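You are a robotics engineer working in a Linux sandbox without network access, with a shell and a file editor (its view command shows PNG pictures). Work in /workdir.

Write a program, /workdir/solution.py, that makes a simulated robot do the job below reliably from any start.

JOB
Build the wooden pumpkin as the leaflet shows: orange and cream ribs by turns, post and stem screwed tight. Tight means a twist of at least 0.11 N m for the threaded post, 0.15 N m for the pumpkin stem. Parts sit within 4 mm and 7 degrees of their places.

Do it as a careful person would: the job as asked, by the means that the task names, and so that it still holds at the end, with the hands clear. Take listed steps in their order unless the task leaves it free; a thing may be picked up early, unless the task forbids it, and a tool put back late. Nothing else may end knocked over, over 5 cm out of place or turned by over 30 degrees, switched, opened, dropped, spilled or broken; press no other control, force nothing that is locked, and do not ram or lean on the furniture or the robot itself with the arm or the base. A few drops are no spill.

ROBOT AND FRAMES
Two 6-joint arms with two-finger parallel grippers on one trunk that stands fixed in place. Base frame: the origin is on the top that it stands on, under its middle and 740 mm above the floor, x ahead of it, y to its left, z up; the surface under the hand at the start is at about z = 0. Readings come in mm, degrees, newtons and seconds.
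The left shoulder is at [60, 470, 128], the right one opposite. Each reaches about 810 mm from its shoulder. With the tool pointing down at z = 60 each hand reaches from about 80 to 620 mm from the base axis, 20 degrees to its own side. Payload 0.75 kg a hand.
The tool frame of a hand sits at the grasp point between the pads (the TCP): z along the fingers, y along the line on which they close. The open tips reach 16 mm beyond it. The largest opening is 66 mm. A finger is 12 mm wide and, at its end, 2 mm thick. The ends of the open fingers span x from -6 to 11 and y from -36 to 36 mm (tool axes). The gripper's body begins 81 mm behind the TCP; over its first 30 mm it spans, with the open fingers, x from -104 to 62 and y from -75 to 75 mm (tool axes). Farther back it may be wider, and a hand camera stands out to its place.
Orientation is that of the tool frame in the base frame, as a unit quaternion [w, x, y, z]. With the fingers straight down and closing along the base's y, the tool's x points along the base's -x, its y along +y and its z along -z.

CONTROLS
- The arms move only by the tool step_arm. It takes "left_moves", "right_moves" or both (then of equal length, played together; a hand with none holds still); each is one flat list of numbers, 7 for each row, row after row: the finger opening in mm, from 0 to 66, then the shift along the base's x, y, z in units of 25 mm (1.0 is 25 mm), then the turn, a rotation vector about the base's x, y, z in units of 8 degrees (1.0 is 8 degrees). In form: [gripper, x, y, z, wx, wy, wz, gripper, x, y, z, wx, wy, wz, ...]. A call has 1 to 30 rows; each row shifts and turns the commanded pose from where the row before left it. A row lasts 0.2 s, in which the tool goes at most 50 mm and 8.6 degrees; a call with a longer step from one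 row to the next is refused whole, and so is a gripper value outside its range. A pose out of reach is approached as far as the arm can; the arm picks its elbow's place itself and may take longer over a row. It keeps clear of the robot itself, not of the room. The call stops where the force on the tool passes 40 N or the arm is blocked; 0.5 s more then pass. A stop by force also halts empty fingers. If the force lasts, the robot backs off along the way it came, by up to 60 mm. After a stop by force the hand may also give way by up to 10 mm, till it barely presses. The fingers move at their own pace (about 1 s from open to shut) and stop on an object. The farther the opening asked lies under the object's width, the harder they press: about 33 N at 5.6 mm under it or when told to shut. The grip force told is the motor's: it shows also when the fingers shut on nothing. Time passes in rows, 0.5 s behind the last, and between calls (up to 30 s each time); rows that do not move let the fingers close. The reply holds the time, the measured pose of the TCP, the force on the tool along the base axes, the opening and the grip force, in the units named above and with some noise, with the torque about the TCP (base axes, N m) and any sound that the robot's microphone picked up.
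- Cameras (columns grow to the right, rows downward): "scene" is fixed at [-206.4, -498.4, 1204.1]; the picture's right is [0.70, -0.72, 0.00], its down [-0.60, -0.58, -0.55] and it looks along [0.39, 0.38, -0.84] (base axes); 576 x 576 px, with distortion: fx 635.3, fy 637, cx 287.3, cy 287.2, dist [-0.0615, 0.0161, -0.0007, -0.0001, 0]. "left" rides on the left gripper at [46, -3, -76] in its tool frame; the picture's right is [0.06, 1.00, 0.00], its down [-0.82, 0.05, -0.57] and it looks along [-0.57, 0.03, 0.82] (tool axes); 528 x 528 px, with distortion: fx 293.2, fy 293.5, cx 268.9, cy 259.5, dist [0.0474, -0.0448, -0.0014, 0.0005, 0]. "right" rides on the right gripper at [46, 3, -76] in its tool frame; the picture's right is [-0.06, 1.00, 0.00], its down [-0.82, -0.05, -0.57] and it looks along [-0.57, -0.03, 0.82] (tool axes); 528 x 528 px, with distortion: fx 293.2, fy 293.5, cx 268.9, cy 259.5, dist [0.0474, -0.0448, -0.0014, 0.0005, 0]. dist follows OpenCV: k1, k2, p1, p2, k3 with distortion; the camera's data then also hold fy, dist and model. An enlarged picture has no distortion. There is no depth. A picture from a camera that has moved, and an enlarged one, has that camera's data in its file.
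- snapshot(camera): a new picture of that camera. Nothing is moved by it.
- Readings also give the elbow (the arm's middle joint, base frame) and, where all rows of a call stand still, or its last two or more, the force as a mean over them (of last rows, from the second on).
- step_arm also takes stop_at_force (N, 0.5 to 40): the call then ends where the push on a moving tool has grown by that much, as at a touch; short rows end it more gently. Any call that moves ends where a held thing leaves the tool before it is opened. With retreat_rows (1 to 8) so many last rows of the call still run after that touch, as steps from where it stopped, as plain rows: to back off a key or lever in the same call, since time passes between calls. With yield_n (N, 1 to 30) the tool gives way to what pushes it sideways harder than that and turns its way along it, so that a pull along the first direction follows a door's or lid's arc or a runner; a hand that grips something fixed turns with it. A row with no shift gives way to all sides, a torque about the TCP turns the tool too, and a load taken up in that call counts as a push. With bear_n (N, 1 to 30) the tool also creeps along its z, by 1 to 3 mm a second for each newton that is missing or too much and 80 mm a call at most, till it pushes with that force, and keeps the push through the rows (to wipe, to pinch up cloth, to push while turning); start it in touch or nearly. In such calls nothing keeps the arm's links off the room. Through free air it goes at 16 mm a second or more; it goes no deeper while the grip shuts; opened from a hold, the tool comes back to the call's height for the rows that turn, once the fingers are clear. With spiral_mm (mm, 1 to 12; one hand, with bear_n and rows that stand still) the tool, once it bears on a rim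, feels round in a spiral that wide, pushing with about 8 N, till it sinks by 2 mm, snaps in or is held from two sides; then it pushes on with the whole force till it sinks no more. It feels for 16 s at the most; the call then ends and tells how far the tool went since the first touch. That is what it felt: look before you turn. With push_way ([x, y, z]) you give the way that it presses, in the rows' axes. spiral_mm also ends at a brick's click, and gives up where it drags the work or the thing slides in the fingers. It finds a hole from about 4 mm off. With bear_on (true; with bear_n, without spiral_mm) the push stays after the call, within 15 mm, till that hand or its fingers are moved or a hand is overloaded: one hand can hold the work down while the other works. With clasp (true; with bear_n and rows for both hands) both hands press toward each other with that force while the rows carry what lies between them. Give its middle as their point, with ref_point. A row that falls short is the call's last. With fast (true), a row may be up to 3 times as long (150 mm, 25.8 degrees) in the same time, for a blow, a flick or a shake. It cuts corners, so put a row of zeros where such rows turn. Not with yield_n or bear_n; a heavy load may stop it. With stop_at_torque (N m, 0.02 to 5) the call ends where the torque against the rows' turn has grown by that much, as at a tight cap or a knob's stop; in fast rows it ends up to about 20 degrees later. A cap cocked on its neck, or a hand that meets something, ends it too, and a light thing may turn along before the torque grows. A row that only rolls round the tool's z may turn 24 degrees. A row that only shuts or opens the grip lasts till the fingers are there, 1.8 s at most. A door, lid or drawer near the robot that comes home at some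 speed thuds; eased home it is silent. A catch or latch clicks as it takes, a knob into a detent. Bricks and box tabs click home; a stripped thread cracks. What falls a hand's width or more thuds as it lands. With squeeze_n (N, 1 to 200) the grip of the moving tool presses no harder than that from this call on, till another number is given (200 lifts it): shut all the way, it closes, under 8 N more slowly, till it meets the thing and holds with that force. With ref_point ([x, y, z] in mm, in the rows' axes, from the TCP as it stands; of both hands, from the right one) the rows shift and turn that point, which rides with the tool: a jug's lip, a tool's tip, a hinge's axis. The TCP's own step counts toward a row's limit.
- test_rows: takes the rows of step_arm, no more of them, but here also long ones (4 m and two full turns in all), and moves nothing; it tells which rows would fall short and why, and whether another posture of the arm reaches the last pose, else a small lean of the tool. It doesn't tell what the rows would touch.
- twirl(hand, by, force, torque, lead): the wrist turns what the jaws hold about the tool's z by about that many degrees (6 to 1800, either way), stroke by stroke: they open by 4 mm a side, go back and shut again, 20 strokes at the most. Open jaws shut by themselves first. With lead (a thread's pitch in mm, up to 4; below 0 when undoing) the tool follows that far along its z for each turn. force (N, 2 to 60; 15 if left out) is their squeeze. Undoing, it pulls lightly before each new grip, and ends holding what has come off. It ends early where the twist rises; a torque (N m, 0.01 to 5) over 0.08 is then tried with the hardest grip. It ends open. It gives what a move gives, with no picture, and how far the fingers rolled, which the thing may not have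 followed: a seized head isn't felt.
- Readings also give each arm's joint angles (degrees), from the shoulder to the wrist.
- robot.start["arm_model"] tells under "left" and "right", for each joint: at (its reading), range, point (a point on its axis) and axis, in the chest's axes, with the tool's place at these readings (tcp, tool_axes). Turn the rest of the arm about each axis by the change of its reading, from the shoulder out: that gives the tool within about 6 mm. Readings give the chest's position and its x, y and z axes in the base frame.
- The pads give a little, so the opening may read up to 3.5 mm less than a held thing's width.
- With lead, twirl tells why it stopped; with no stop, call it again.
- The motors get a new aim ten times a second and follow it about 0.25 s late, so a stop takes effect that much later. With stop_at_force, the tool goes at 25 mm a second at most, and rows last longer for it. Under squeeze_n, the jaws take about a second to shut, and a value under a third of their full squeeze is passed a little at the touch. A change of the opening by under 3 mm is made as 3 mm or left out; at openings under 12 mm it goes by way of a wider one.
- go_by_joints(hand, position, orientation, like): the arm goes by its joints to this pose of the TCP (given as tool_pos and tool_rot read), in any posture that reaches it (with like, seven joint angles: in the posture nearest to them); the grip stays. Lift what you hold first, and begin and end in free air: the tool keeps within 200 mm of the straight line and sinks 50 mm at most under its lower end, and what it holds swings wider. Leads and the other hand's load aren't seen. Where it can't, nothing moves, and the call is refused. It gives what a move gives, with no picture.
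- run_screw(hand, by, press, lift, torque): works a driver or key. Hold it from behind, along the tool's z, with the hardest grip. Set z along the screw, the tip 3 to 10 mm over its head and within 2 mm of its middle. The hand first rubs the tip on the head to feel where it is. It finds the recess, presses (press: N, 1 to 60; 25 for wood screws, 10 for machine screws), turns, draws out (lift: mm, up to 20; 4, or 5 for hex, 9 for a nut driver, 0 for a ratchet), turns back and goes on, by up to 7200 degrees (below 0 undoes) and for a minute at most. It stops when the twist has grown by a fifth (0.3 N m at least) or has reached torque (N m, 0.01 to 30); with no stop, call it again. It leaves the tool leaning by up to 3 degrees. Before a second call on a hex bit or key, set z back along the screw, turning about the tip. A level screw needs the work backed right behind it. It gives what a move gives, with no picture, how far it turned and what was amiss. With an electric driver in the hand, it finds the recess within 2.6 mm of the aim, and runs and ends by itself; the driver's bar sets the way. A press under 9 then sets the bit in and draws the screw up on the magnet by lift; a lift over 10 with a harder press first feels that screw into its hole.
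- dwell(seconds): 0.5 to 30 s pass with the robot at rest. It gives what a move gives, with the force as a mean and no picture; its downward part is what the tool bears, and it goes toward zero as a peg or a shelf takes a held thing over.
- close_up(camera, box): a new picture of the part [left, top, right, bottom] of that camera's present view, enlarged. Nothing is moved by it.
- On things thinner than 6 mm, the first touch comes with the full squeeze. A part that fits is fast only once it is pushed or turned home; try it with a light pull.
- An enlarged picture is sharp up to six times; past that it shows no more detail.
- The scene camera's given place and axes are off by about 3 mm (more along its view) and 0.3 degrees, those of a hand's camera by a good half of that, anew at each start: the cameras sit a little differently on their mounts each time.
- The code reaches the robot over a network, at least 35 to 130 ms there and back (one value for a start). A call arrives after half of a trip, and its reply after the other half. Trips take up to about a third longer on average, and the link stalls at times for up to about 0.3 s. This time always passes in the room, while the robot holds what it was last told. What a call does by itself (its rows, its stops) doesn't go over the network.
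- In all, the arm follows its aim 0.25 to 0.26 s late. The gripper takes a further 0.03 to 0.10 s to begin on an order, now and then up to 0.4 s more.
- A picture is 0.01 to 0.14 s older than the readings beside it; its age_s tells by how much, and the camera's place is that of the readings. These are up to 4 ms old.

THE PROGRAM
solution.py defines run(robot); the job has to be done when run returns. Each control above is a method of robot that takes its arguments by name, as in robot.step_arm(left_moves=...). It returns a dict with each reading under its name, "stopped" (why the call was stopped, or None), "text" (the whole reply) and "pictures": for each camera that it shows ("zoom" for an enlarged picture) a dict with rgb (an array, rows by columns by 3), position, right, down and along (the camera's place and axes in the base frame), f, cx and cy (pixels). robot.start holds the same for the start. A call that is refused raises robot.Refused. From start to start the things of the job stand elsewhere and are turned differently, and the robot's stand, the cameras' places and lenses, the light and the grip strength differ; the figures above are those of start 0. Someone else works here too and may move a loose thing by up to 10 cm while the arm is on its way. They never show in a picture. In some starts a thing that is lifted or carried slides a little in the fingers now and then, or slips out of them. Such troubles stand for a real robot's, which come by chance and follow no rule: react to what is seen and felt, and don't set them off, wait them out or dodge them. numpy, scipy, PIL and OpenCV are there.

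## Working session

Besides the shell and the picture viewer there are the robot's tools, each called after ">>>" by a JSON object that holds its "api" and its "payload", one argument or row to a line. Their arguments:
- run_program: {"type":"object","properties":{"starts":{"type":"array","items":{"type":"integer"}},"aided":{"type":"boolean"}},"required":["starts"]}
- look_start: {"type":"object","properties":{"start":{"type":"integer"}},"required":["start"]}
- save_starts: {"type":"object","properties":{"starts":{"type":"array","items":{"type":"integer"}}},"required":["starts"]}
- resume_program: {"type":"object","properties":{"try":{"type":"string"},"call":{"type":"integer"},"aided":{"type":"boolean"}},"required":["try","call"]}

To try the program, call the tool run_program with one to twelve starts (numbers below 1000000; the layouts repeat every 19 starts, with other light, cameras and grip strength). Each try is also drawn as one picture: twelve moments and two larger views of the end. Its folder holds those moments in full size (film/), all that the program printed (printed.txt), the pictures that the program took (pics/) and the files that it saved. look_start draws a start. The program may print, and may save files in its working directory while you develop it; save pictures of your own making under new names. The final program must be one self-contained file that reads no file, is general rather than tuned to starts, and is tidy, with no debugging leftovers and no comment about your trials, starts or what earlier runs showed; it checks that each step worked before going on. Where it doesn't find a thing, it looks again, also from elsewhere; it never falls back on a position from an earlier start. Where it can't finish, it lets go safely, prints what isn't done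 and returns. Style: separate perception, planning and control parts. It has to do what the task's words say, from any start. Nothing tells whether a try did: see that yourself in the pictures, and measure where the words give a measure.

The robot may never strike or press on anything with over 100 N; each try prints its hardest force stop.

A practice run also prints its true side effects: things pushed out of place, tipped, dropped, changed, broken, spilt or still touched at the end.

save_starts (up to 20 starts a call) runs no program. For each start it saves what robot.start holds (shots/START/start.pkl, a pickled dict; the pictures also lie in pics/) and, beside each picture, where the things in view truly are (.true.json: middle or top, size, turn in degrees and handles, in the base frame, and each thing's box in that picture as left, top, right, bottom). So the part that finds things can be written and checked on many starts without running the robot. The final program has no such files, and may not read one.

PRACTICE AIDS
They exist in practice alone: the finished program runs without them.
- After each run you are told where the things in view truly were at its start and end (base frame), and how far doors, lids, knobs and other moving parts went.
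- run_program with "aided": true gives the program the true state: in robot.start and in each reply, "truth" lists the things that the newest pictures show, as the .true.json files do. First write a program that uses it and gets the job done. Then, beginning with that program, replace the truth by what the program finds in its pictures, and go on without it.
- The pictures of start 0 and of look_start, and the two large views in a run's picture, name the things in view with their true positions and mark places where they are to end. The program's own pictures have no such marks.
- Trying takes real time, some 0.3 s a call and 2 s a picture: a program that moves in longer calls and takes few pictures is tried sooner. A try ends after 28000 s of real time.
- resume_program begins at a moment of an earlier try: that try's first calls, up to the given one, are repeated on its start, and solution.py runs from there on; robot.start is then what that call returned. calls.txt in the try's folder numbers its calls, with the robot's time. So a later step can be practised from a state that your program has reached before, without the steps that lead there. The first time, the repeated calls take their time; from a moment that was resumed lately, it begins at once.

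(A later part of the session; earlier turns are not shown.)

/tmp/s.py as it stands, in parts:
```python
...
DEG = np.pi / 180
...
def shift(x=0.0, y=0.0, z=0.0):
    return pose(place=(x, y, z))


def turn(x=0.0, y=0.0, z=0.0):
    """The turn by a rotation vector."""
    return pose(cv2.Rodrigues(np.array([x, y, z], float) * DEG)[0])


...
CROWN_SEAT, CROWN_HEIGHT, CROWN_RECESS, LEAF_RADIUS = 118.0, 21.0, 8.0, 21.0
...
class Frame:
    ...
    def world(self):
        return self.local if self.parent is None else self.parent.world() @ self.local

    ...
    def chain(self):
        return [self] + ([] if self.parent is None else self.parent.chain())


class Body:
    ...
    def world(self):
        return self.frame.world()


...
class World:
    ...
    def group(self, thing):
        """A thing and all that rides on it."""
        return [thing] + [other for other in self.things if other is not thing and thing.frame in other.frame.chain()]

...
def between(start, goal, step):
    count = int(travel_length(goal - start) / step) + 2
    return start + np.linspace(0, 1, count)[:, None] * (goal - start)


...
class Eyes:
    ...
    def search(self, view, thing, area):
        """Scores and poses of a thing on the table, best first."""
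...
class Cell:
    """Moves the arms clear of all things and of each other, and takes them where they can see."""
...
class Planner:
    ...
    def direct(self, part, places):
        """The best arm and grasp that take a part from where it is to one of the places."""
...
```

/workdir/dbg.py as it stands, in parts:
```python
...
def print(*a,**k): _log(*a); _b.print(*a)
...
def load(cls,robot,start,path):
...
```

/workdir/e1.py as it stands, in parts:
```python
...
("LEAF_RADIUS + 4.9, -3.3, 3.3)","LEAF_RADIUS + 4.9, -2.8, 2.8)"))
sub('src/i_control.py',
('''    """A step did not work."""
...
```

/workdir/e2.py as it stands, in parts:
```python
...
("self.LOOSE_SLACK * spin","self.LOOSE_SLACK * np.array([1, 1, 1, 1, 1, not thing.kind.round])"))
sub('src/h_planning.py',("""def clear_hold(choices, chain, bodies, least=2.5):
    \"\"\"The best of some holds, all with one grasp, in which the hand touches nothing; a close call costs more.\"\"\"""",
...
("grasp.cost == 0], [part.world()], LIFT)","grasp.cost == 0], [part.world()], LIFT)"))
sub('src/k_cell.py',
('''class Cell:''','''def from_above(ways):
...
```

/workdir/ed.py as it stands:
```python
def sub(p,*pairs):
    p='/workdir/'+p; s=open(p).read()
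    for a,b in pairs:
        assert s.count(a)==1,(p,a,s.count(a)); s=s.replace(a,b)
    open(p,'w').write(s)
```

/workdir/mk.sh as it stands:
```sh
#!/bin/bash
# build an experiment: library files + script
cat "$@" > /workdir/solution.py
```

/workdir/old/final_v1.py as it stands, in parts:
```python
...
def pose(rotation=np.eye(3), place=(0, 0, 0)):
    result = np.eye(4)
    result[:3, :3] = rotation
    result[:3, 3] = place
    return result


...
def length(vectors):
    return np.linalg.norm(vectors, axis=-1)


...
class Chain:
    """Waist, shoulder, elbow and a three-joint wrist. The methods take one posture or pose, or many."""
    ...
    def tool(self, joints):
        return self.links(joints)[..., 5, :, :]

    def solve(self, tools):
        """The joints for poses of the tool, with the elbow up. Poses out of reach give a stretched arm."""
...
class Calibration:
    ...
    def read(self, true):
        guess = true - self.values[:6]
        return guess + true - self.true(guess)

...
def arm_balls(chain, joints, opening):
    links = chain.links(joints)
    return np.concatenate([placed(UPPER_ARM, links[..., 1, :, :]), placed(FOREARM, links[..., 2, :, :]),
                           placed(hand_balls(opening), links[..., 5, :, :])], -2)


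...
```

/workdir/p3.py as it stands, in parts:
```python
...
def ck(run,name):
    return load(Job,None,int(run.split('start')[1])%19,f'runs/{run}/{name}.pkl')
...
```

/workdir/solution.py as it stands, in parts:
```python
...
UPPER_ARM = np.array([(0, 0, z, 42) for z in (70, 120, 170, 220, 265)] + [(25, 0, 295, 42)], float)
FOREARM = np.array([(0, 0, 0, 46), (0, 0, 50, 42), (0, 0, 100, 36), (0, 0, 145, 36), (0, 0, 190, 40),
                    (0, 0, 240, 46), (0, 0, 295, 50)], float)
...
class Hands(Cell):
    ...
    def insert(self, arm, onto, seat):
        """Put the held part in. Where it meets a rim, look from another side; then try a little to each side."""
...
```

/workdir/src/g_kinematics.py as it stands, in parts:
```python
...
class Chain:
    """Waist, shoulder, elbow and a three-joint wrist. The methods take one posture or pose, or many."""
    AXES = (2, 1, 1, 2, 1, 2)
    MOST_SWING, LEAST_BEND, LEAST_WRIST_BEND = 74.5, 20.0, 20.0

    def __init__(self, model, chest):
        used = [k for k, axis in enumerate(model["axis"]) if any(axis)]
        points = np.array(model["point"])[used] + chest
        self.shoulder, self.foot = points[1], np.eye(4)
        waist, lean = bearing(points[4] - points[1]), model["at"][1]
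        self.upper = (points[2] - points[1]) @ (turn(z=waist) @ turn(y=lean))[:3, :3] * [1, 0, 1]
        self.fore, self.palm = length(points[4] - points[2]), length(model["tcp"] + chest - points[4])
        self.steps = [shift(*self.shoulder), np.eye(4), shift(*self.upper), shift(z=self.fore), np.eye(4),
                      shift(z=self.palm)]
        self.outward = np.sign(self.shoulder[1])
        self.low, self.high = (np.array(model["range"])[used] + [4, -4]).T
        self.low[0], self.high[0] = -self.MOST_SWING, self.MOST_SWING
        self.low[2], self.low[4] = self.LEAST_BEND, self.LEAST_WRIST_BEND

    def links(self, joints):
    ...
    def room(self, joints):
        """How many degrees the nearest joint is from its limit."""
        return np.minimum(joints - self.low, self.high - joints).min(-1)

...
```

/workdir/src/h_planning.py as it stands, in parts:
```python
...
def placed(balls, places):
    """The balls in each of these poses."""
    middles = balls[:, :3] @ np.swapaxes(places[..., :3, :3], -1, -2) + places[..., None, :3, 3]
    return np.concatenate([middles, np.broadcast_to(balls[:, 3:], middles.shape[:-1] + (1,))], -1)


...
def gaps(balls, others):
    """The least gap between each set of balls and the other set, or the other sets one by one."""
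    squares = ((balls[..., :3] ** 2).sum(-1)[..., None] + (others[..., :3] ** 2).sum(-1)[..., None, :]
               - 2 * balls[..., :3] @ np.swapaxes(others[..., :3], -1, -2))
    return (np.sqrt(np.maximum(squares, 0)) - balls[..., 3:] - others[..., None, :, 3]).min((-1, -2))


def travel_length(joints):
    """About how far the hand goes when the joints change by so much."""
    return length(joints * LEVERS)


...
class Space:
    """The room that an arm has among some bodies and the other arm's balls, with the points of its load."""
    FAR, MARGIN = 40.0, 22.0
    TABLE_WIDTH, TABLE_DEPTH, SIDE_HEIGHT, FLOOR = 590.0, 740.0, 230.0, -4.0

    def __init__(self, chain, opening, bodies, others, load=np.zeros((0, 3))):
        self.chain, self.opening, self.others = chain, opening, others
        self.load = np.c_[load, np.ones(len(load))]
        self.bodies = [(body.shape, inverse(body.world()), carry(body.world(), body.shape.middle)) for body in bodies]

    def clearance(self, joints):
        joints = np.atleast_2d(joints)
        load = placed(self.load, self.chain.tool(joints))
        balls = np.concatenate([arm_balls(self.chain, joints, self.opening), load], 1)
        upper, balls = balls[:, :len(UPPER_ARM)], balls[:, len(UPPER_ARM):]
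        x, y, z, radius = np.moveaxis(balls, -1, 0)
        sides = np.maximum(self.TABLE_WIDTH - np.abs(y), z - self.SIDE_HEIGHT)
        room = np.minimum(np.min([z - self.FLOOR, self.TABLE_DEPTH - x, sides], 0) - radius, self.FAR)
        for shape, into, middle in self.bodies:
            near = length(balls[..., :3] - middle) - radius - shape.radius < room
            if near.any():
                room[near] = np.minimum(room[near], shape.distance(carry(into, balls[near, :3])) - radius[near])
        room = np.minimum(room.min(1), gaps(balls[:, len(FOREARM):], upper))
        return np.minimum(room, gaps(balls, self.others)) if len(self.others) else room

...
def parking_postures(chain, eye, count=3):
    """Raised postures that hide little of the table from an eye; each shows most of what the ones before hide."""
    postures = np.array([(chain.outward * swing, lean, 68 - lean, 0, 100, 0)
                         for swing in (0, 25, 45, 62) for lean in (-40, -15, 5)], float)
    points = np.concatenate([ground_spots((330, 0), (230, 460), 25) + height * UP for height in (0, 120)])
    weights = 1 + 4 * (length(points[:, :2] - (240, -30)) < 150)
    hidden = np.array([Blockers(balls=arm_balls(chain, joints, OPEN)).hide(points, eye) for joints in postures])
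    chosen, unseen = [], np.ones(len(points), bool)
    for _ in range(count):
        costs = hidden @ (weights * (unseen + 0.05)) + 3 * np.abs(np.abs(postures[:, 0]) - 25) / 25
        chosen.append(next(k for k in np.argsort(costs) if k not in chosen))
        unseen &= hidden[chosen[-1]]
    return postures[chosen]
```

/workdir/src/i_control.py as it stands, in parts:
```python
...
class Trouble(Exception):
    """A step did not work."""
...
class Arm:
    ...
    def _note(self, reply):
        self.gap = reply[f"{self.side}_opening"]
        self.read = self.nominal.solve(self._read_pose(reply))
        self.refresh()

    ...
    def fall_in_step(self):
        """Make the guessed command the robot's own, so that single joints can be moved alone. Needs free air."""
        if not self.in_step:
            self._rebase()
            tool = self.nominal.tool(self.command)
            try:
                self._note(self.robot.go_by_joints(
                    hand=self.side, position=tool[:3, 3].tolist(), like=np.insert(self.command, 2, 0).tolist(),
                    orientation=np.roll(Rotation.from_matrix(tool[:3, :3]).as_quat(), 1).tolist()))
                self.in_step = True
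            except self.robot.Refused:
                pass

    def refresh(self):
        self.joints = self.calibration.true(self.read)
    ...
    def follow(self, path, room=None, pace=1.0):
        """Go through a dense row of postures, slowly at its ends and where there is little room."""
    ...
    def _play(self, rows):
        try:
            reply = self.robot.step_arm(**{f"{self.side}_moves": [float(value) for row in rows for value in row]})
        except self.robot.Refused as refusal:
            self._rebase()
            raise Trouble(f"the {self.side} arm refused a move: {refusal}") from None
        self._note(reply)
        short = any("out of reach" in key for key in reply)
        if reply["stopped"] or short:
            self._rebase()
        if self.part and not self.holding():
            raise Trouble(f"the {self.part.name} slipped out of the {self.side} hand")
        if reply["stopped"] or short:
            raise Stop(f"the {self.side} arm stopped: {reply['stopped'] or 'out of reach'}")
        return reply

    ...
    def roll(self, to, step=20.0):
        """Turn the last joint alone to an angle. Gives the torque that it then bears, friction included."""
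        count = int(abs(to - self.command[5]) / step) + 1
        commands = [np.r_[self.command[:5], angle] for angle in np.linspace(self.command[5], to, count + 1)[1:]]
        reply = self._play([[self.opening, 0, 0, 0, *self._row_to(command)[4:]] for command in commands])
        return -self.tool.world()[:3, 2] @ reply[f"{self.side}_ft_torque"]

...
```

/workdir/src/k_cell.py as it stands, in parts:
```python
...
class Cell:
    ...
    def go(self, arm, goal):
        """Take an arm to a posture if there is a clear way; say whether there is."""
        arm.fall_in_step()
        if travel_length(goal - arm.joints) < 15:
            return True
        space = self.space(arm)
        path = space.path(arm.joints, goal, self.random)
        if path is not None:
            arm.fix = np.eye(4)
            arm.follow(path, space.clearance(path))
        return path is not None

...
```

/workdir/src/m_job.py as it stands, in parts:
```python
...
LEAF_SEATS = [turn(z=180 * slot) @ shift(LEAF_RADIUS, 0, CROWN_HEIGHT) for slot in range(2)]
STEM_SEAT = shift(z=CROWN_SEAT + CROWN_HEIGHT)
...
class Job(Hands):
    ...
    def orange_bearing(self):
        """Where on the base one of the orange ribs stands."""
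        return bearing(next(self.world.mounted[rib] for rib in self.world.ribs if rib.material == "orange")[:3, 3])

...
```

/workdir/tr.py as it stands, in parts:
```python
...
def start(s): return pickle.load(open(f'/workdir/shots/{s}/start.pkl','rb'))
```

View /workdir/m.png

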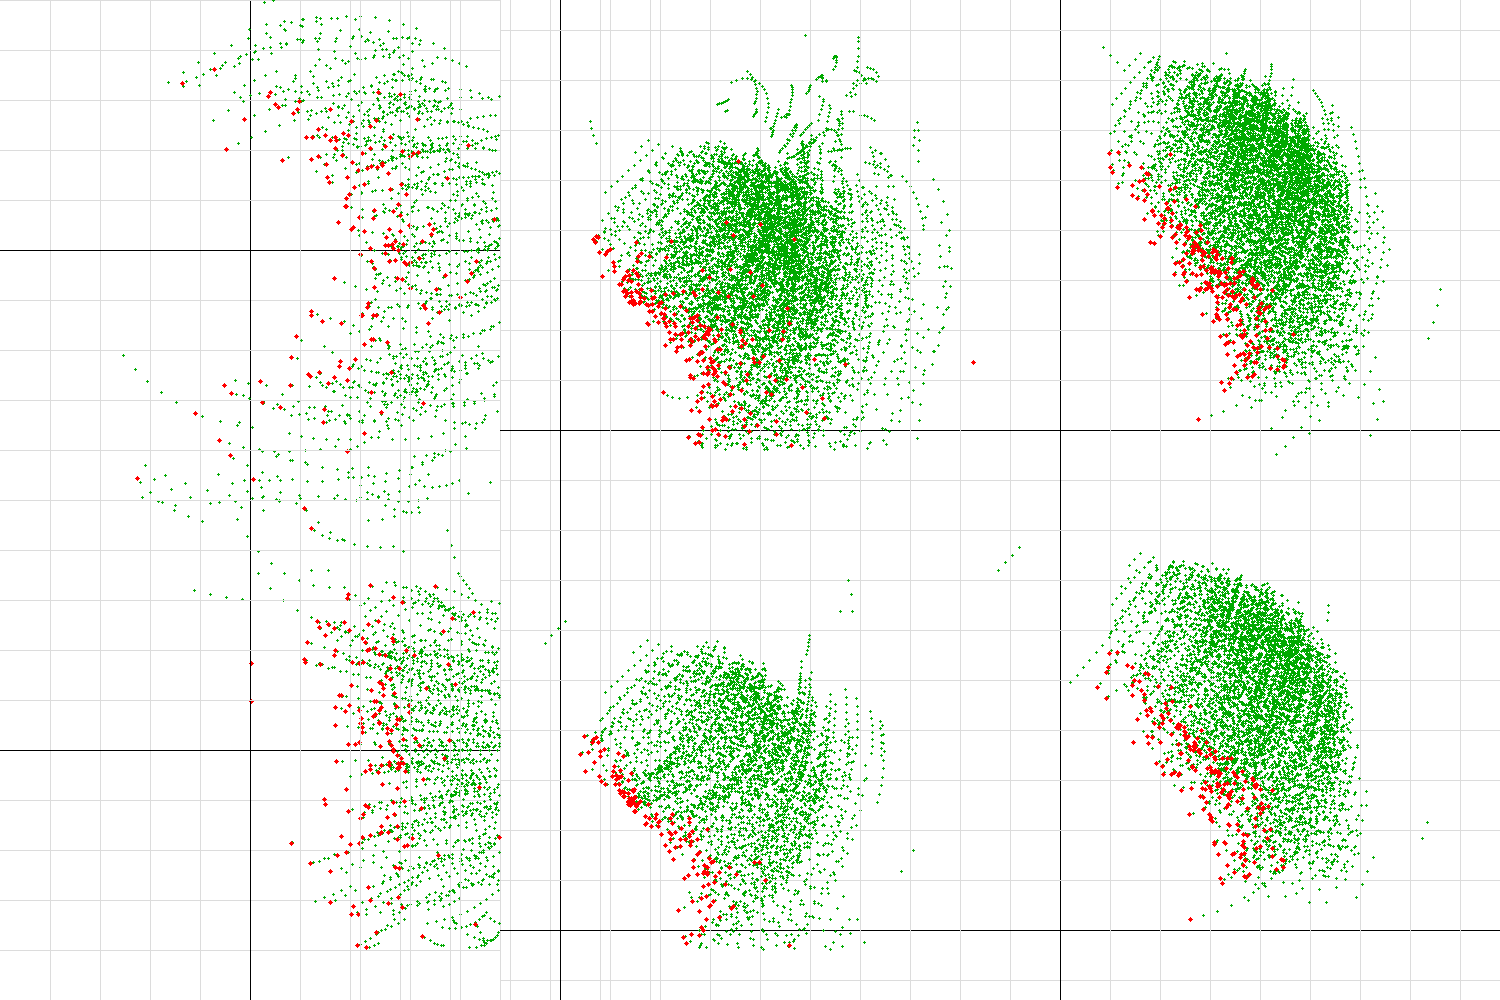

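```bash
cd /workdir && cat > a24.py <<'EOF'
import pickle,re,numpy as np
from scipy.optimize import minimize
exec(open('old/final_v1.py').read())
np.set_printoptions(linewidth=220,suppress=True,precision=1)
s=pickle.load(open('shots/0/start.pkl','rb'))
ch={k:Chain(s['arm_model'][k],np.array(s['chest position'])) for k in('left','right')}
rest,good,B,G=pickle.load(open('gb2.pkl','rb'))
good=[g for g,f in zip(good,G) if f[[0,1,2,4]].min()<80]
rest=[g for g,f in zip(rest,B) if f[3]>20]
rest.append(('left',ch['left'].solve(pose(Rotation.from_quat([-0.607,0.754,-0.165,-0.187]).as_matrix(),(155.6,249.6,20.3)))))
def balls(L): return np.array([arm_balls(ch[sd],q,66)[6:]-np.r_[ch[sd].shoulder[:2],0,0] for sd,q in L])
bb,gg=balls(rest),balls(good)
def gap(b,p):
    pad=np.r_[np.full(7,p[4]),np.full(18,p[5]),np.zeros(54)]
    return (length(b[...,:3]-p[:3])-b[...,3]-p[3]-pad).min(1)
def cost(p): 
    a,g=gap(bb,p),gap(gg,p)
    return np.log1p((a/6)**2).sum()+np.log1p((np.minimum(g,0)/6)**2).sum()
r=minimize(cost,[0,0,20,125,0,0],method='Powell'); p=r.x; print(p,r.fun)
print('bad',np.percentile(gap(bb,p),[0,5,25,50,75,90,95,99,100]),'crown',gap(bb,p)[-1])
print('good',np.percentile(gap(gg,p),[0,.5,1,2,5]))
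def gapc(b,p):
    a,c=p[:3],p[6:9]; t=np.clip((b[...,:3]-a)@(c-a)/((c-a)@(c-a)),0,1)
    pad=np.r_[np.full(7,p[4]),np.full(18,p[5]),np.zeros(54)]
    return (length(b[...,:3]-a-t[...,None]*(c-a))-b[...,3]-p[3]-pad).min(1)
gap=gapc
for init in ([0,-30,20,115,0,0,0,30,20],[-30,0,20,115,0,0,30,0,20],[0,0,0,115,0,0,0,0,50]):
    r=minimize(cost,init,method='Powell'); p=r.x; print(p,r.fun)
    print('bad',np.percentile(gap(bb,p),[0,5,25,50,75,90,95,99,100]),'crown',gap(bb,p)[-1])
    print('good',np.percentile(gap(gg,p),[0,.5,1,2,5]))
a=gap(bb,p)
for i in np.argsort(-a)[:12]: print(a[i].round(),rest[i][0],rest[i][1],ch[rest[i][0]].tool(rest[i][1])[:3,3])
EOF
python3 a24.py
```

```text
[  4.6  -3.6  21.7 113.4 -92.4  -1.1] 334.13367772429046
bad [-51.7 -11.9  -2.1   3.6   9.6  18.9  29.4  45.7  54.5] crown 8.282373649510507
good [-51.7  -8.3  -5.1  -0.1   7.2]
[-44.3   6.9  53.  110.7 -55.2  -2.8  10.2  -5.1  18.8] 311.72150898905477
bad [-50.7 -12.   -2.    3.6   9.4  16.   20.   33.7  46.3] crown 8.89655512637788
good [-50.7  -8.7  -4.9  -0.6   6.9]
[-44.9   7.1  54.1 110.  -32.   -2.8  10.9  -5.1  19.2] 311.6503678721541
bad [-50.  -12.   -2.    3.7   9.4  15.9  19.9  33.7  46.3] crown 8.850320523714734
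good [-50.   -8.7  -4.9  -0.7   7. ]
[ -44.6    7.2   54.3  109.8 -127.7   -2.8   11.    -5.1   19.3] 311.64675160696123
bad [-49.8 -12.   -1.9   3.7   9.5  15.9  19.9  33.6  46.2] crown 8.888719251378028
good [-49.8  -8.6  -4.9  -0.6   7. ]
46.0 left [ 33.  -20.4 138.7 -20.2 113.5 112.2] [147.9 451.7 173.9]
40.0 left [  20.8  -50.3  156.1  -77.9  113.8 -106.5] [130.6 305.9 268.5]
34.0 right [-14.1 -32.2 139.   17.4 110.7  56.4] [ 130.3 -429.8  176.5]
33.0 right [ -50.2  -31.3  152.2   35.6   98.3 -110.5] [ 177.2 -430.8  138.1]
32.0 left [ 54.5 -55.3 138.   -4.1 111.3  85.1] [ 92.  492.  192.4]
30.0 left [ 21.3 -48.3 140.7 -20.5 110.4 -15.8] [119.6 422.9 187.1]
29.0 left [ -69.8  -46.4  155.   -59.2  106.4 -132.4] [-86.6 391.5 207.4]
25.0 left [ 10.9 -47.5 143.1  20.8 107.5  92.5] [ 86.6 544.2 173.8]
25.0 right [ 23.2 -37.6 139.1   4.8 117.5 157. ] [  84.2 -443.5  187.6]
23.0 left [ -13.4  -42.7  152.8  -38.7  117.8 -136.3] [ 21.9 365.6 188.4]
21.0 left [ 38.4  13.4 127.3   8.2 110.8 -55.1] [145.  571.5 111.7]
20.0 left [ 53.4 -18.8 140.5   4.8  81.2  11.2] [128.7 590.6  90.2]
```

```bash
cd /workdir && cat > x16.py <<'EOF'
import re
def run(robot):
    cell=Cell(robot)
    for arm in cell.arms:
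        arm.fall_in_step()
    for arm in cell.arms:
        arm.follow(between(arm.joints,np.array([arm.chain.outward*10,-30,90,0,100,0.]),4.0))
    for arm in cell.arms:
        ch=arm.nominal; o=ch.outward
        for lo,hi in ((-74,-79),(63,68)):
          res=[]
          for rest in ((18,73,0,92,0),(18,65,0,99,150),(30,80,10,70,-90),(-10,120,30,60,0),(-40,108,0,100,0),(45,40,-20,80,40)):
            path=np.r_[between(arm.command,np.r_[lo*o,rest],250.),[np.r_[w*o,rest] for w in np.linspace(lo,hi,26)[1:]]][:31]
            tools=ch.tool(path); rows=[]
            for a,b in zip(tools,tools[1:]):
                rows+=[66,*(b[:3,3]-a[:3,3])/25,*Rotation.from_matrix(b[:3,:3]@a[:3,:3].T).as_rotvec()/DEG/8]
            t=robot.test_rows(**{arm.side+'_moves':[float(v) for v in rows]})['text']
            m=re.search(r'\(row (\d+): ([^;]*); short by ([\d.]+) mm and ([\d.]+)',t)
            res.append((round(float(path[int(m.group(1))][0]*o),1),m.group(3)) if m else t)
          print(arm.side,res)
EOF
./mk.sh src/[a-y]_*.py x16.py
```

```text
(no output)
```

>>> {"api": "run_program", "payload": {
  "starts": [18],
  "aided": true
}}

```text
start 18: the program ran to its end; ended at 10 s after 28 calls; force stops 0; side effects: none; picture: runs/067_start18/film.png
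truly, at the start (base frame, mm): round pumpkin base middle [188.0, 44.0, 19.0], turned -106.0 degrees; orange rib middle [400.0, 390.0, 78.0], turned -167.0 degrees; cream rib middle [420.0, 304.0, 78.0], turned -167.0 degrees; orange rib middle [410.0, 347.0, 78.0], turned -167.0 degrees; cream rib middle [423.0, -301.0, 78.0], turned 146.0 degrees; orange rib middle [448.0, -265.0, 78.0], turned 146.0 degrees; cream rib middle [430.0, 261.0, 78.0], turned -167.0 degrees; orange rib middle [398.0, -337.0, 78.0], turned 146.0 degrees; cream rib middle [373.0, -373.0, 78.0], turned 146.0 degrees; green crown middle [156.0, 246.0, 11.0], turned -118.0 degrees; wooden leaf middle [152.0, -240.0, 43.0], turned -165.0 degrees; wooden leaf middle [163.0, -283.0, 43.0], turned -165.0 degrees; threaded post middle [434.0, 217.0, 81.0], turned 103.0 degrees; pumpkin stem middle [226.0, -137.0, 22.0], turned 91.0 degrees; short rib rack middle [405.0, -315.0, 11.0], turned -124.0 degrees; long rib rack middle [414.0, 302.0, 11.0], turned -77.0 degrees
truly, at the end (base frame, mm): round pumpkin base middle [188.0, 44.0, 19.0], turned -106.0 degrees; orange rib middle [400.0, 390.0, 78.0], turned -167.0 degrees; cream rib middle [420.0, 304.0, 78.0], turned -167.0 degrees; orange rib middle [410.0, 347.0, 78.0], turned -167.0 degrees; cream rib middle [423.0, -301.0, 78.0], turned 146.0 degrees; orange rib middle [448.0, -265.0, 78.0], turned 146.0 degrees; cream rib middle [430.0, 261.0, 78.0], turned -167.0 degrees; orange rib middle [398.0, -337.0, 78.0], turned 146.0 degrees; cream rib middle [373.0, -373.0, 78.0], turned 146.0 degrees; green crown middle [156.0, 246.0, 11.0], turned -118.0 degrees; wooden leaf middle [152.0, -240.0, 43.0], turned -165.0 degrees; wooden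 leaf middle [163.0, -283.0, 43.0], turned -165.0 degrees; threaded post middle [434.0, 217.0, 81.0], turned 103.0 degrees; pumpkin stem middle [226.0, -137.0, 22.0], turned 91.0 degrees; short rib rack middle [405.0, -315.0, 11.0], turned -124.0 degrees; long rib rack middle [414.0, 302.0, 11.0], turned -77.0 degrees
left [(-77.2, '3.0'), (-77.4, '5.0'), (-77.2, '3.0'), (-77.4, '4.0'), (-77.8, '4.0'), (-77.2, '4.0')]
left [(66.0, '3.0'), (66.0, '3.0'), (66.0, '4.0'), (66.2, '4.0'), (66.8, '3.0'), (66.0, '4.0')]
right [(-77.2, '3.0'), (-77.2, '3.0'), (-77.2, '4.0'), (-77.4, '4.0'), (-77.8, '4.0'), (-77.2, '4.0')]
right [(66.0, '3.0'), (66.0, '3.0'), (66.0, '4.0'), (66.2, '4.0'), (66.8, '3.0'), (66.0, '4.0')]
```

```bash
cd /workdir && cat src/*.py > solution.py; cat runs/067_start18/printed.txt
```

```text
left [(-77.2, '3.0'), (-77.4, '5.0'), (-77.2, '3.0'), (-77.4, '4.0'), (-77.8, '4.0'), (-77.2, '4.0')]
left [(66.0, '3.0'), (66.0, '3.0'), (66.0, '4.0'), (66.2, '4.0'), (66.8, '3.0'), (66.0, '4.0')]
right [(-77.2, '3.0'), (-77.2, '3.0'), (-77.2, '4.0'), (-77.4, '4.0'), (-77.8, '4.0'), (-77.2, '4.0')]
right [(66.0, '3.0'), (66.0, '3.0'), (66.0, '4.0'), (66.2, '4.0'), (66.8, '3.0'), (66.0, '4.0')]
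```

```bash
cd /workdir && cp -r src old/src_ctx13a && python3 - <<'EOF'
from ed import sub
sub('src/g_kinematics.py',
("""    MOST_SWING, LEAST_BEND, LEAST_WRIST_BEND = 74.5, 20.0, 20.0
""","""    SWING_IN, SWING_OUT, LEAN_BACK, LEAST_BEND = 75.7, 62.0, 84.0, 20.0
"""),
("""        self.low[0], self.high[0] = -self.MOST_SWING, self.MOST_SWING
        self.low[2], self.low[4] = self.LEAST_BEND, self.LEAST_WRIST_BEND
""","""        self.low[0], self.high[0] = sorted((-self.outward * self.SWING_IN, self.outward * self.SWING_OUT))
        self.low[[1, 2, 4]] = -self.LEAN_BACK, self.LEAST_BEND, self.LEAST_BEND
"""))
sub('src/h_planning.py',
('''    """The room that an arm has among some bodies and the other arm's balls, with the points of its load."""
    FAR, MARGIN = 40.0, 22.0
''','''    """The room that an arm has among some bodies and the other arm's balls, with the points of its load.

    The robot itself keeps each hand out of a ball round the foot of its arm.
    """
    FAR, MARGIN, FOOT_RADIUS = 40.0, 22.0, 125.0
'''),
("""        self.load = np.c_[load, np.ones(len(load))]
""","""        self.load, self.foot = np.c_[load, np.ones(len(load))], np.array([[*chain.shoulder[:2], 20, self.FOOT_RADIUS]])
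"""),
("""        load = placed(self.load, self.chain.tool(joints))
        balls = np.concatenate([arm_balls(self.chain, joints, self.opening), load], 1)
        upper, balls = balls[:, :len(UPPER_ARM)], balls[:, len(UPPER_ARM):]
""","""        upper, fore, hand = np.split(arm_balls(self.chain, joints, self.opening),
                                     np.cumsum([len(UPPER_ARM), len(FOREARM)]), 1)
        balls = np.concatenate([fore, hand, placed(self.load, self.chain.tool(joints))], 1)
"""),
("""        room = np.minimum(room.min(1), gaps(balls[:, len(FOREARM):], upper))
""","""        room = np.min([room.min(1), gaps(balls[:, len(FOREARM):], upper), gaps(hand, self.foot)], 0)
"""),
("for swing in (0, 25, 45, 62)","for swing in (0, 25, 45, 58)"))
sub('src/i_control.py',
("""            try:
                self._note(self.robot.go_by_joints(
                    hand=self.side, position=tool[:3, 3].tolist(), like=np.insert(self.command, 2, 0).tolist(),
                    orientation=np.roll(Rotation.from_matrix(tool[:3, :3]).as_quat(), 1).tolist()))
                self.in_step = True
            except self.robot.Refused:
                pass
""","""            try:
                self._check(self.robot.go_by_joints(
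                    hand=self.side, position=tool[:3, 3].tolist(), like=np.insert(self.command, 2, 0).tolist(),
                    orientation=np.roll(Rotation.from_matrix(tool[:3, :3]).as_quat(), 1).tolist()))
                self.in_step = True
            except self.robot.Refused:
                pass
"""),
("""            raise Trouble(f"the {self.side} arm refused a move: {refusal}") from None
        self._note(reply)
""","""            raise Trouble(f"the {self.side} arm refused a move: {refusal}") from None
        return self._check(reply)

    def _check(self, reply):
        self._note(reply)
"""))
sub('src/k_cell.py',
("""        arm.fall_in_step()
        if travel_length(goal - arm.joints) < 15:
            return True
        space = self.space(arm)
""","""        space = self.space(arm)
        if space.clearance(arm.joints)[0] > Space.MARGIN:
            arm.fall_in_step()
        if travel_length(goal - arm.joints) < 15:
            return True
"""))
EOF
cat src/*.py > solution.py; awk 'length>120' solution.py; python3 lint.py solution.py; cat x10.py; cat x14.py; cat rep.sh ev.sh; cat p3.py; ls runs/055_start1006 runs/05[0-3]* | head -60
```

```text
unused run 2583
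undefined set()
trace(Hands,'hand_over','swivel','withdraw')
trace(Job,'recover','take_stock')
def run(robot):
    job=Job(Spy(robot)); steps=job.steps(); _D.save=False
    try:
        while steps and job.persist(steps[0][1]):
            dump(job,"s%02d"%(16-len(steps))); steps.pop(0); _D.save=True
        if steps: job.give_up(); print("NOT DONE: "+", ".join(n for n,_ in steps))
        else: print("BUILT")
    except Exception: print(_tb.format_exc()[-1200:])
trace(Hands,'hand_over','swivel','withdraw')
trace(Job,'recover','take_stock')
def run(robot):
    job=Job(Spy(robot)); steps=job.steps(); _D.save=False
    _D.chance=0.35; _D.rng=np.random.default_rng(int(abs(robot.start['right_ft_force'][1])*1000+abs(robot.start['left_tool_pos'][0])*10+abs(robot.start['left_tool_pos'][1])*77))
    try:
        while steps and job.persist(steps[0][1]):
            dump(job,"s%02d"%(16-len(steps))); steps.pop(0); _D.save=True
        if steps: job.give_up(); print("NOT DONE: "+", ".join(n for n,_ in steps))
        else: print("BUILT")
    except Exception: print(_tb.format_exc()[-1200:])
#!/bin/bash
# short report of runs: rep.sh 033
for d in runs/$1_*; do f=$d/log.txt; [ -f $f ] || f=$d/printed.txt; echo "== $d: $(grep -c CHECKPOINT $f) steps; $(grep -E '^(BUILT|NOT DONE)' $f | cut -c1-80)"; grep -E "^Trouble|Traceback|Error|STOPPED|CROWN|SCREWED|hand_over|swivel|SPOT (left|right)" $f | sed -E 's/ +[0-9]+s cpu +[0-9]+\] +/] /' | cut -c1-150 | head -${2:-14}; done
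#!/bin/bash
# events of a run: ev.sh 044_start5 [from-line-pattern]
grep -E "^Trouble|Traceback|Error|STOPPED|SPOT|ROUTE|CHECKPOINT|TROUBLE|hand_over|NOTE.*heard" runs/$1/log.txt | grep -v "^Trouble" | sed -E 's/ +[0-9]+s cpu +[0-9]+\] +/] /' | awk -v a=${2:-50} -v b=${3:-99999} '{n=$0; gsub(/^\[ */,"",n); n=n+0; if(n>=a && n<=b) print}' | cut -c1-${W:-175}
exec(open('p1.py').read().split("if __name__")[0])
_s=say; exec(open('dbg.py').read().split("def dump")[1].split("_creep=")[0].join(["def dump",""]))
import pickle as _pickle
class Spy:
    def __init__(s,r): pass
def ck(run,name):
    return load(Job,None,int(run.split('start')[1])%19,f'runs/{run}/{name}.pkl')
def limit(w,arm,part,g,joints):
    balls=arm_balls(arm.chain,joints,opening_for(g))[len(UPPER_ARM):]; res=[]
    for t in w.things:
        if t is part or w.carrier(t) in w.missing: continue
        d=t.body.shape.distance(carry(inverse(t.world()),balls[:,:3]))-balls[:,3]; res.append((float(d.min().round(1)),t.name,carry(inverse(arm.chain.tool(joints)),balls[d.argmin(),:3]).round().tolist()))
    return sorted(res,key=first)[:2]
if __name__=='__main__':
    c=ck('038_start5','s06'); w=c.world
    for r in w.ribs:
        if r in w.mounted: continue
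        print(r.name,r.holder.name,round(bearing((w.base.world()@c.shares[r])[:3,0])),[round(float(c.planner.direct(r,[w.base.world()@s]).cost),1) for s in RIB_SEATS])
    print([round(bearing((w.base.world()@s)[:3,0])) for s in RIB_SEATS],[ (r.name,round(bearing(r.world()[:3,0]))) for r in w.mounted])
    r=[r for r in w.ribs if r not in w.mounted][0]; k=r.kind
    for arm in c.arms:
        picks=holds(arm.chain,k,k.grasps,[r.world()],LIFT); puts=holds(arm.chain,k,k.grasps,[w.base.world()@c.shares[r]],32)
        for g,a,b in zip(k.grasps,picks,puts):
            if a and b: print(arm.side,g.place[:3,3],round(180-tilt(g.place)),round(a[0].cost,1),round(b[0].cost,1),limit(w,arm,r,g,a[0].joints[0])[:1],limit(w,arm,r,g,b[0].joints[0]))
runs/050_start213:
calls.txt
creeps.pkl
f0005_1.jpg
f0006_2.jpg
f0007_3.jpg
f0008_4.jpg
f0009_5.jpg
f0010_6.jpg
f0012_7.jpg
f0016_8.jpg
f0020_9.jpg
f0024_10.jpg
f0027_11.jpg
f0027_12.jpg
f0027_13.jpg
f0027_14.jpg
f0030_15.jpg
f0035_16.jpg
f0058_17.jpg
f0064_18.jpg
f0076_19.jpg
f0082_20.jpg
f0085_21.jpg
f0088_22.jpg
f0105_23.jpg
f0133_24.jpg
f0160_25.jpg
f0188_26.jpg
f0214_27.jpg
f0238_28.jpg
film
film.png
log.txt
pics
printed.txt
solution.py

runs/051_start212:
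calls.txt
creeps.pkl
f0055_62.jpg
f0059_63.jpg
f0078_64.jpg
f0085_65.jpg
f0093_66.jpg
f0105_67.jpg
f0111_68.jpg
f0114_69.jpg
f0117_70.jpg
f0138_71.jpg
f0169_72.jpg
f0196_73.jpg
f0225_74.jpg
f0251_75.jpg
f0278_76.jpg
f0297_77.jpg
f0311_78.jpg
f0326_79.jpg
f0328_80.jpg
```

```bash
cd /workdir && head -12 p1.py | cut -c1-200; ls runs/*/s13.pkl | tr '\n' ' '; grep CHECKPOINT runs/055_start1006/log.txt | tr '\n' ' '
```

```text
import sys,time; exec(''.join(open(f).read() for f in sorted(__import__('glob').glob('src/[a-y]_*.py'))))
import pickle,glob,json
np.set_printoptions(precision=2,suppress=True,linewidth=200)
def say(*a): print(*a)
class R: pass
def offline(s):
    r=R(); r.start=pickle.load(open(f'shots/{s}/start.pkl','rb')); c=Job(r); w=c.world
    T=[t for f in glob.glob(f'shots/{s}/pics/*.true.json') for t in json.load(open(f))['things']]
    names={'round pumpkin base':w.base,'long rib rack':w.holders[0],'short rib rack':w.holders[1],'leaf block':w.holders[2],'green crown':w.crown,'pumpkin stem':w.stem}
    for t in T:
        if t['name'] in names:
            W=shift(*t['centre'])@turn(z=t['yaw']); n=t['name']
runs/032_start6/s13.pkl runs/033_start8/s13.pkl runs/033_start9/s13.pkl runs/038_start2/s13.pkl runs/038_start3/s13.pkl runs/038_start5/s13.pkl runs/040_start0/s13.pkl runs/040_start1/s13.pkl runs/040_start4/s13.pkl runs/041_start11/s13.pkl runs/041_start12/s13.pkl runs/041_start14/s13.pkl runs/041_start15/s13.pkl runs/042_start10/s13.pkl runs/042_start13/s13.pkl runs/042_start17/s13.pkl runs/042_start18/s13.pkl runs/042_start7/s13.pkl runs/043_start16/s13.pkl runs/043_start2/s13.pkl runs/043_start3/s13.pkl runs/045_start5/s13.pkl runs/045_start6/s13.pkl runs/045_start8/s13.pkl runs/045_start9/s13.pkl runs/048_start101/s13.pkl runs/048_start204/s13.pkl runs/048_start205/s13.pkl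 runs/048_start206/s13.pkl runs/048_start207/s13.pkl runs/048_start208/s13.pkl runs/048_start209/s13.pkl runs/048_start210/s13.pkl runs/049_start211/s13.pkl runs/049_start212/s13.pkl runs/049_start216/s13.pkl runs/049_start219/s13.pkl runs/049_start221/s13.pkl runs/051_start213/s13.pkl runs/051_start214/s13.pkl runs/051_start215/s13.pkl runs/051_start217/s13.pkl runs/055_start1003/s13.pkl runs/055_start1006/s13.pkl [ 50   122s cpu  22] CHECKPOINT s00 call 50 [278   378s cpu  28] CHECKPOINT s01 call 278 [346   449s cpu  31] CHECKPOINT s02 call 346 [403   511s cpu  34] CHECKPOINT s03 call 403 [462   579s cpu  37] CHECKPOINT s04 call 462 [521   640s cpu  41] CHECKPOINT s05 call 521 [589   727s cpu  46] CHECKPOINT s06 call 589 [642   784s cpu  49] CHECKPOINT s07 call 642 [700   861s cpu  53] CHECKPOINT s08 call 700 [765   929s cpu  58] CHECKPOINT s09 call 765 [835  1018s cpu  65] CHECKPOINT s10 call 835 [1049  1278s cpu  76] CHECKPOINT s11 call 1049 [1052  1281s cpu  77] CHECKPOINT s12 call 1052 [1109  1352s cpu  82] CHECKPOINT s13 call 1109 [1163  1413s cpu  88] CHECKPOINT s14 call 1163 [1168  1430s cpu  90] CHECKPOINT s15 call 1168 
```

```bash
cd /workdir && cat > p13.py <<'EOF'
__name__='x'
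exec(open('p3.py').read())
runs={}
for f in sorted(glob.glob('runs/*/s13.pkl')):
    r=f.split('/')[1]
    if all(__import__('os').path.exists(f'runs/{r}/s{k:02d}.pkl') for k in (0,9,10,12)): runs[int(r.split('start')[1])%19]=r
def cost(c,part,places):
    out=[]
    for R_ in (0,125):
        Space.FOOT_RADIUS=R_; out.append(round(float(c.planner.direct(part,places).cost),1))
    return out
for L in sorted(runs):
    r=runs[L]; res=[]
    try:
        c=ck(r,'s09'); w=c.world; res.append(('crown',w.crown.world()[:2,3].round(),cost(c,w.crown,[w.base.world()@turn(z=c.orange_bearing()+q)@shift(z=CROWN_SEAT) for q in (0,90,180,270)])))
        c=ck(r,'s10'); w=c.world; res.append(('stem',w.stem.world()[:2,3].round(),cost(c,w.stem,[w.post.world()@STEM_SEAT])))
        c=ck(r,'s12'); w=c.world
        for lf in w.leaves: res.append(('leaf',lf.world()[:2,3].round(),cost(c,lf,[w.crown.world()@s for s in LEAF_SEATS])))
    except Exception as e: res.append(repr(e))
    print(L,*[' '.join(map(str,x)) for x in res],sep=' | ')
EOF
time python3 p13.py
```

```text
0 | crown [293. 161.] [1.9, 1.9] | stem [ 150. -151.] [inf, inf] | leaf [ 121. -289.] [1.8, 1.8] | leaf [ 125. -333.] [1.7, 4.1]
1 | crown [162. 144.] [2.5, 2.5] | stem [ 331. -192.] [0.6, 0.6] | leaf [ 176. -193.] [2.0, 2.0] | leaf [ 177. -237.] [1.6, 1.6]
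2 | crown [228.  85.] [3.8, 3.8] | stem [ 331. -236.] [0.6, 0.6] | leaf [ 200. -270.] [0.7, 0.7] | leaf [ 214. -311.] [0.6, 0.6]
3 | crown [248. 128.] [3.6, 3.6] | stem [ 169. -186.] [inf, inf] | leaf [ 211. -289.] [0.8, 0.8] | leaf [ 217. -333.] [0.6, 0.6]
4 | crown [308. 139.] [2.9, 2.9] | stem [ 217. -217.] [0.7, 0.7] | leaf [ 140. -255.] [1.5, 1.5] | leaf [ 140. -299.] [1.4, 1.4]
5 | crown [191. 122.] [4.8, 4.8] | stem [ 225. -225.] [1.4, 1.4] | leaf [ 290. -336.] [1.1, 1.1] | leaf [ 267. -374.] [1.1, 1.1]
6 | crown [235. 140.] [3.5, 3.5] | stem [ 245. -218.] [2.3, 2.3] | leaf [ 234. -288.] [0.8, 0.8] | leaf [ 257. -327.] [0.9, 0.9]
7 | crown [145. 129.] [3.5, 3.5] | stem [  94. -194.] [1.7, 1.7] | leaf [ 261. -303.] [0.3, 0.3] | leaf [ 264. -347.] [0.3, 0.3]
8 | crown [246. 194.] [2.7, 2.7] | stem [ 220. -173.] [9.2, 9.2] | leaf [ 229. -274.] [0.7, 0.7] | leaf [ 240. -317.] [0.7, 0.7]
9 | crown [270. 148.] [2.7, 2.7] | stem [ 185. -236.] [0.6, 0.6] | leaf [ 292. -333.] [1.1, 1.1] | leaf [ 265. -368.] [1.1, 1.1]
10 | crown [158. 196.] [3.3, 3.3] | stem [ 336. -192.] [0.6, 0.6] | leaf [ 179. -284.] [0.8, 0.8] | leaf [ 206. -319.] [0.8, 0.8]
11 | crown [250. 210.] [1.8, 1.8] | stem [ 252. -158.] [1.0, 1.0] | leaf [ 360. -221.] [0.5, 0.5] | leaf [ 357. -265.] [0.5, 0.5]
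12 | crown [313. 146.] [2.2, 2.2] | stem [ 294. -204.] [0.7, 0.7] | leaf [ 197. -250.] [1.1, 1.1] | leaf [ 210. -292.] [0.9, 0.9]
13 | crown [370. 167.] [2.4, 2.4] | stem [ 367. -110.] [1.1, 1.1] | leaf [ 157. -205.] [2.1, 2.1] | leaf [ 162. -248.] [2.0, 2.0]
14 | crown [238. 132.] [4.0, 4.0] | stem [ 235. -233.] [1.2, 1.2] | leaf [ 168. -242.] [2.5, 2.5] | leaf [ 160. -286.] [2.5, 2.5]
15 | crown [252. 149.] [2.2, 2.2] | stem [ 187. -228.] [0.4, 0.4] | leaf [ 154. -303.] [0.7, 0.7] | leaf [ 170. -343.] [0.3, 0.3]
16 | crown [238. 184.] [2.2, 2.2] | stem [ 281. -218.] [0.8, 0.8] | leaf [ 308. -308.] [0.6, 0.6] | leaf [ 324. -348.] [0.6, 0.6]
17 | crown [307. 250.] [2.1, 2.1] | stem [ 335. -164.] [0.7, 0.7] | leaf [ 191. -208.] [1.0, 1.0] | leaf [ 214. -245.] [0.7, 0.7]
18 | crown [154. 240.] [2.4, 2.4] | stem [ 224. -142.] [1.9, 1.9] | leaf [ 173. -239.] [3.2, 3.2] | leaf [ 185. -282.] [2.6, 2.6]
real	0m20.890s
user	0m20.352s
sys	0m0.251s
```

```bash
cd /workdir && ./mk.sh src/[a-y]_*.py dbg.py x10.py
```

```text
(no output)
```

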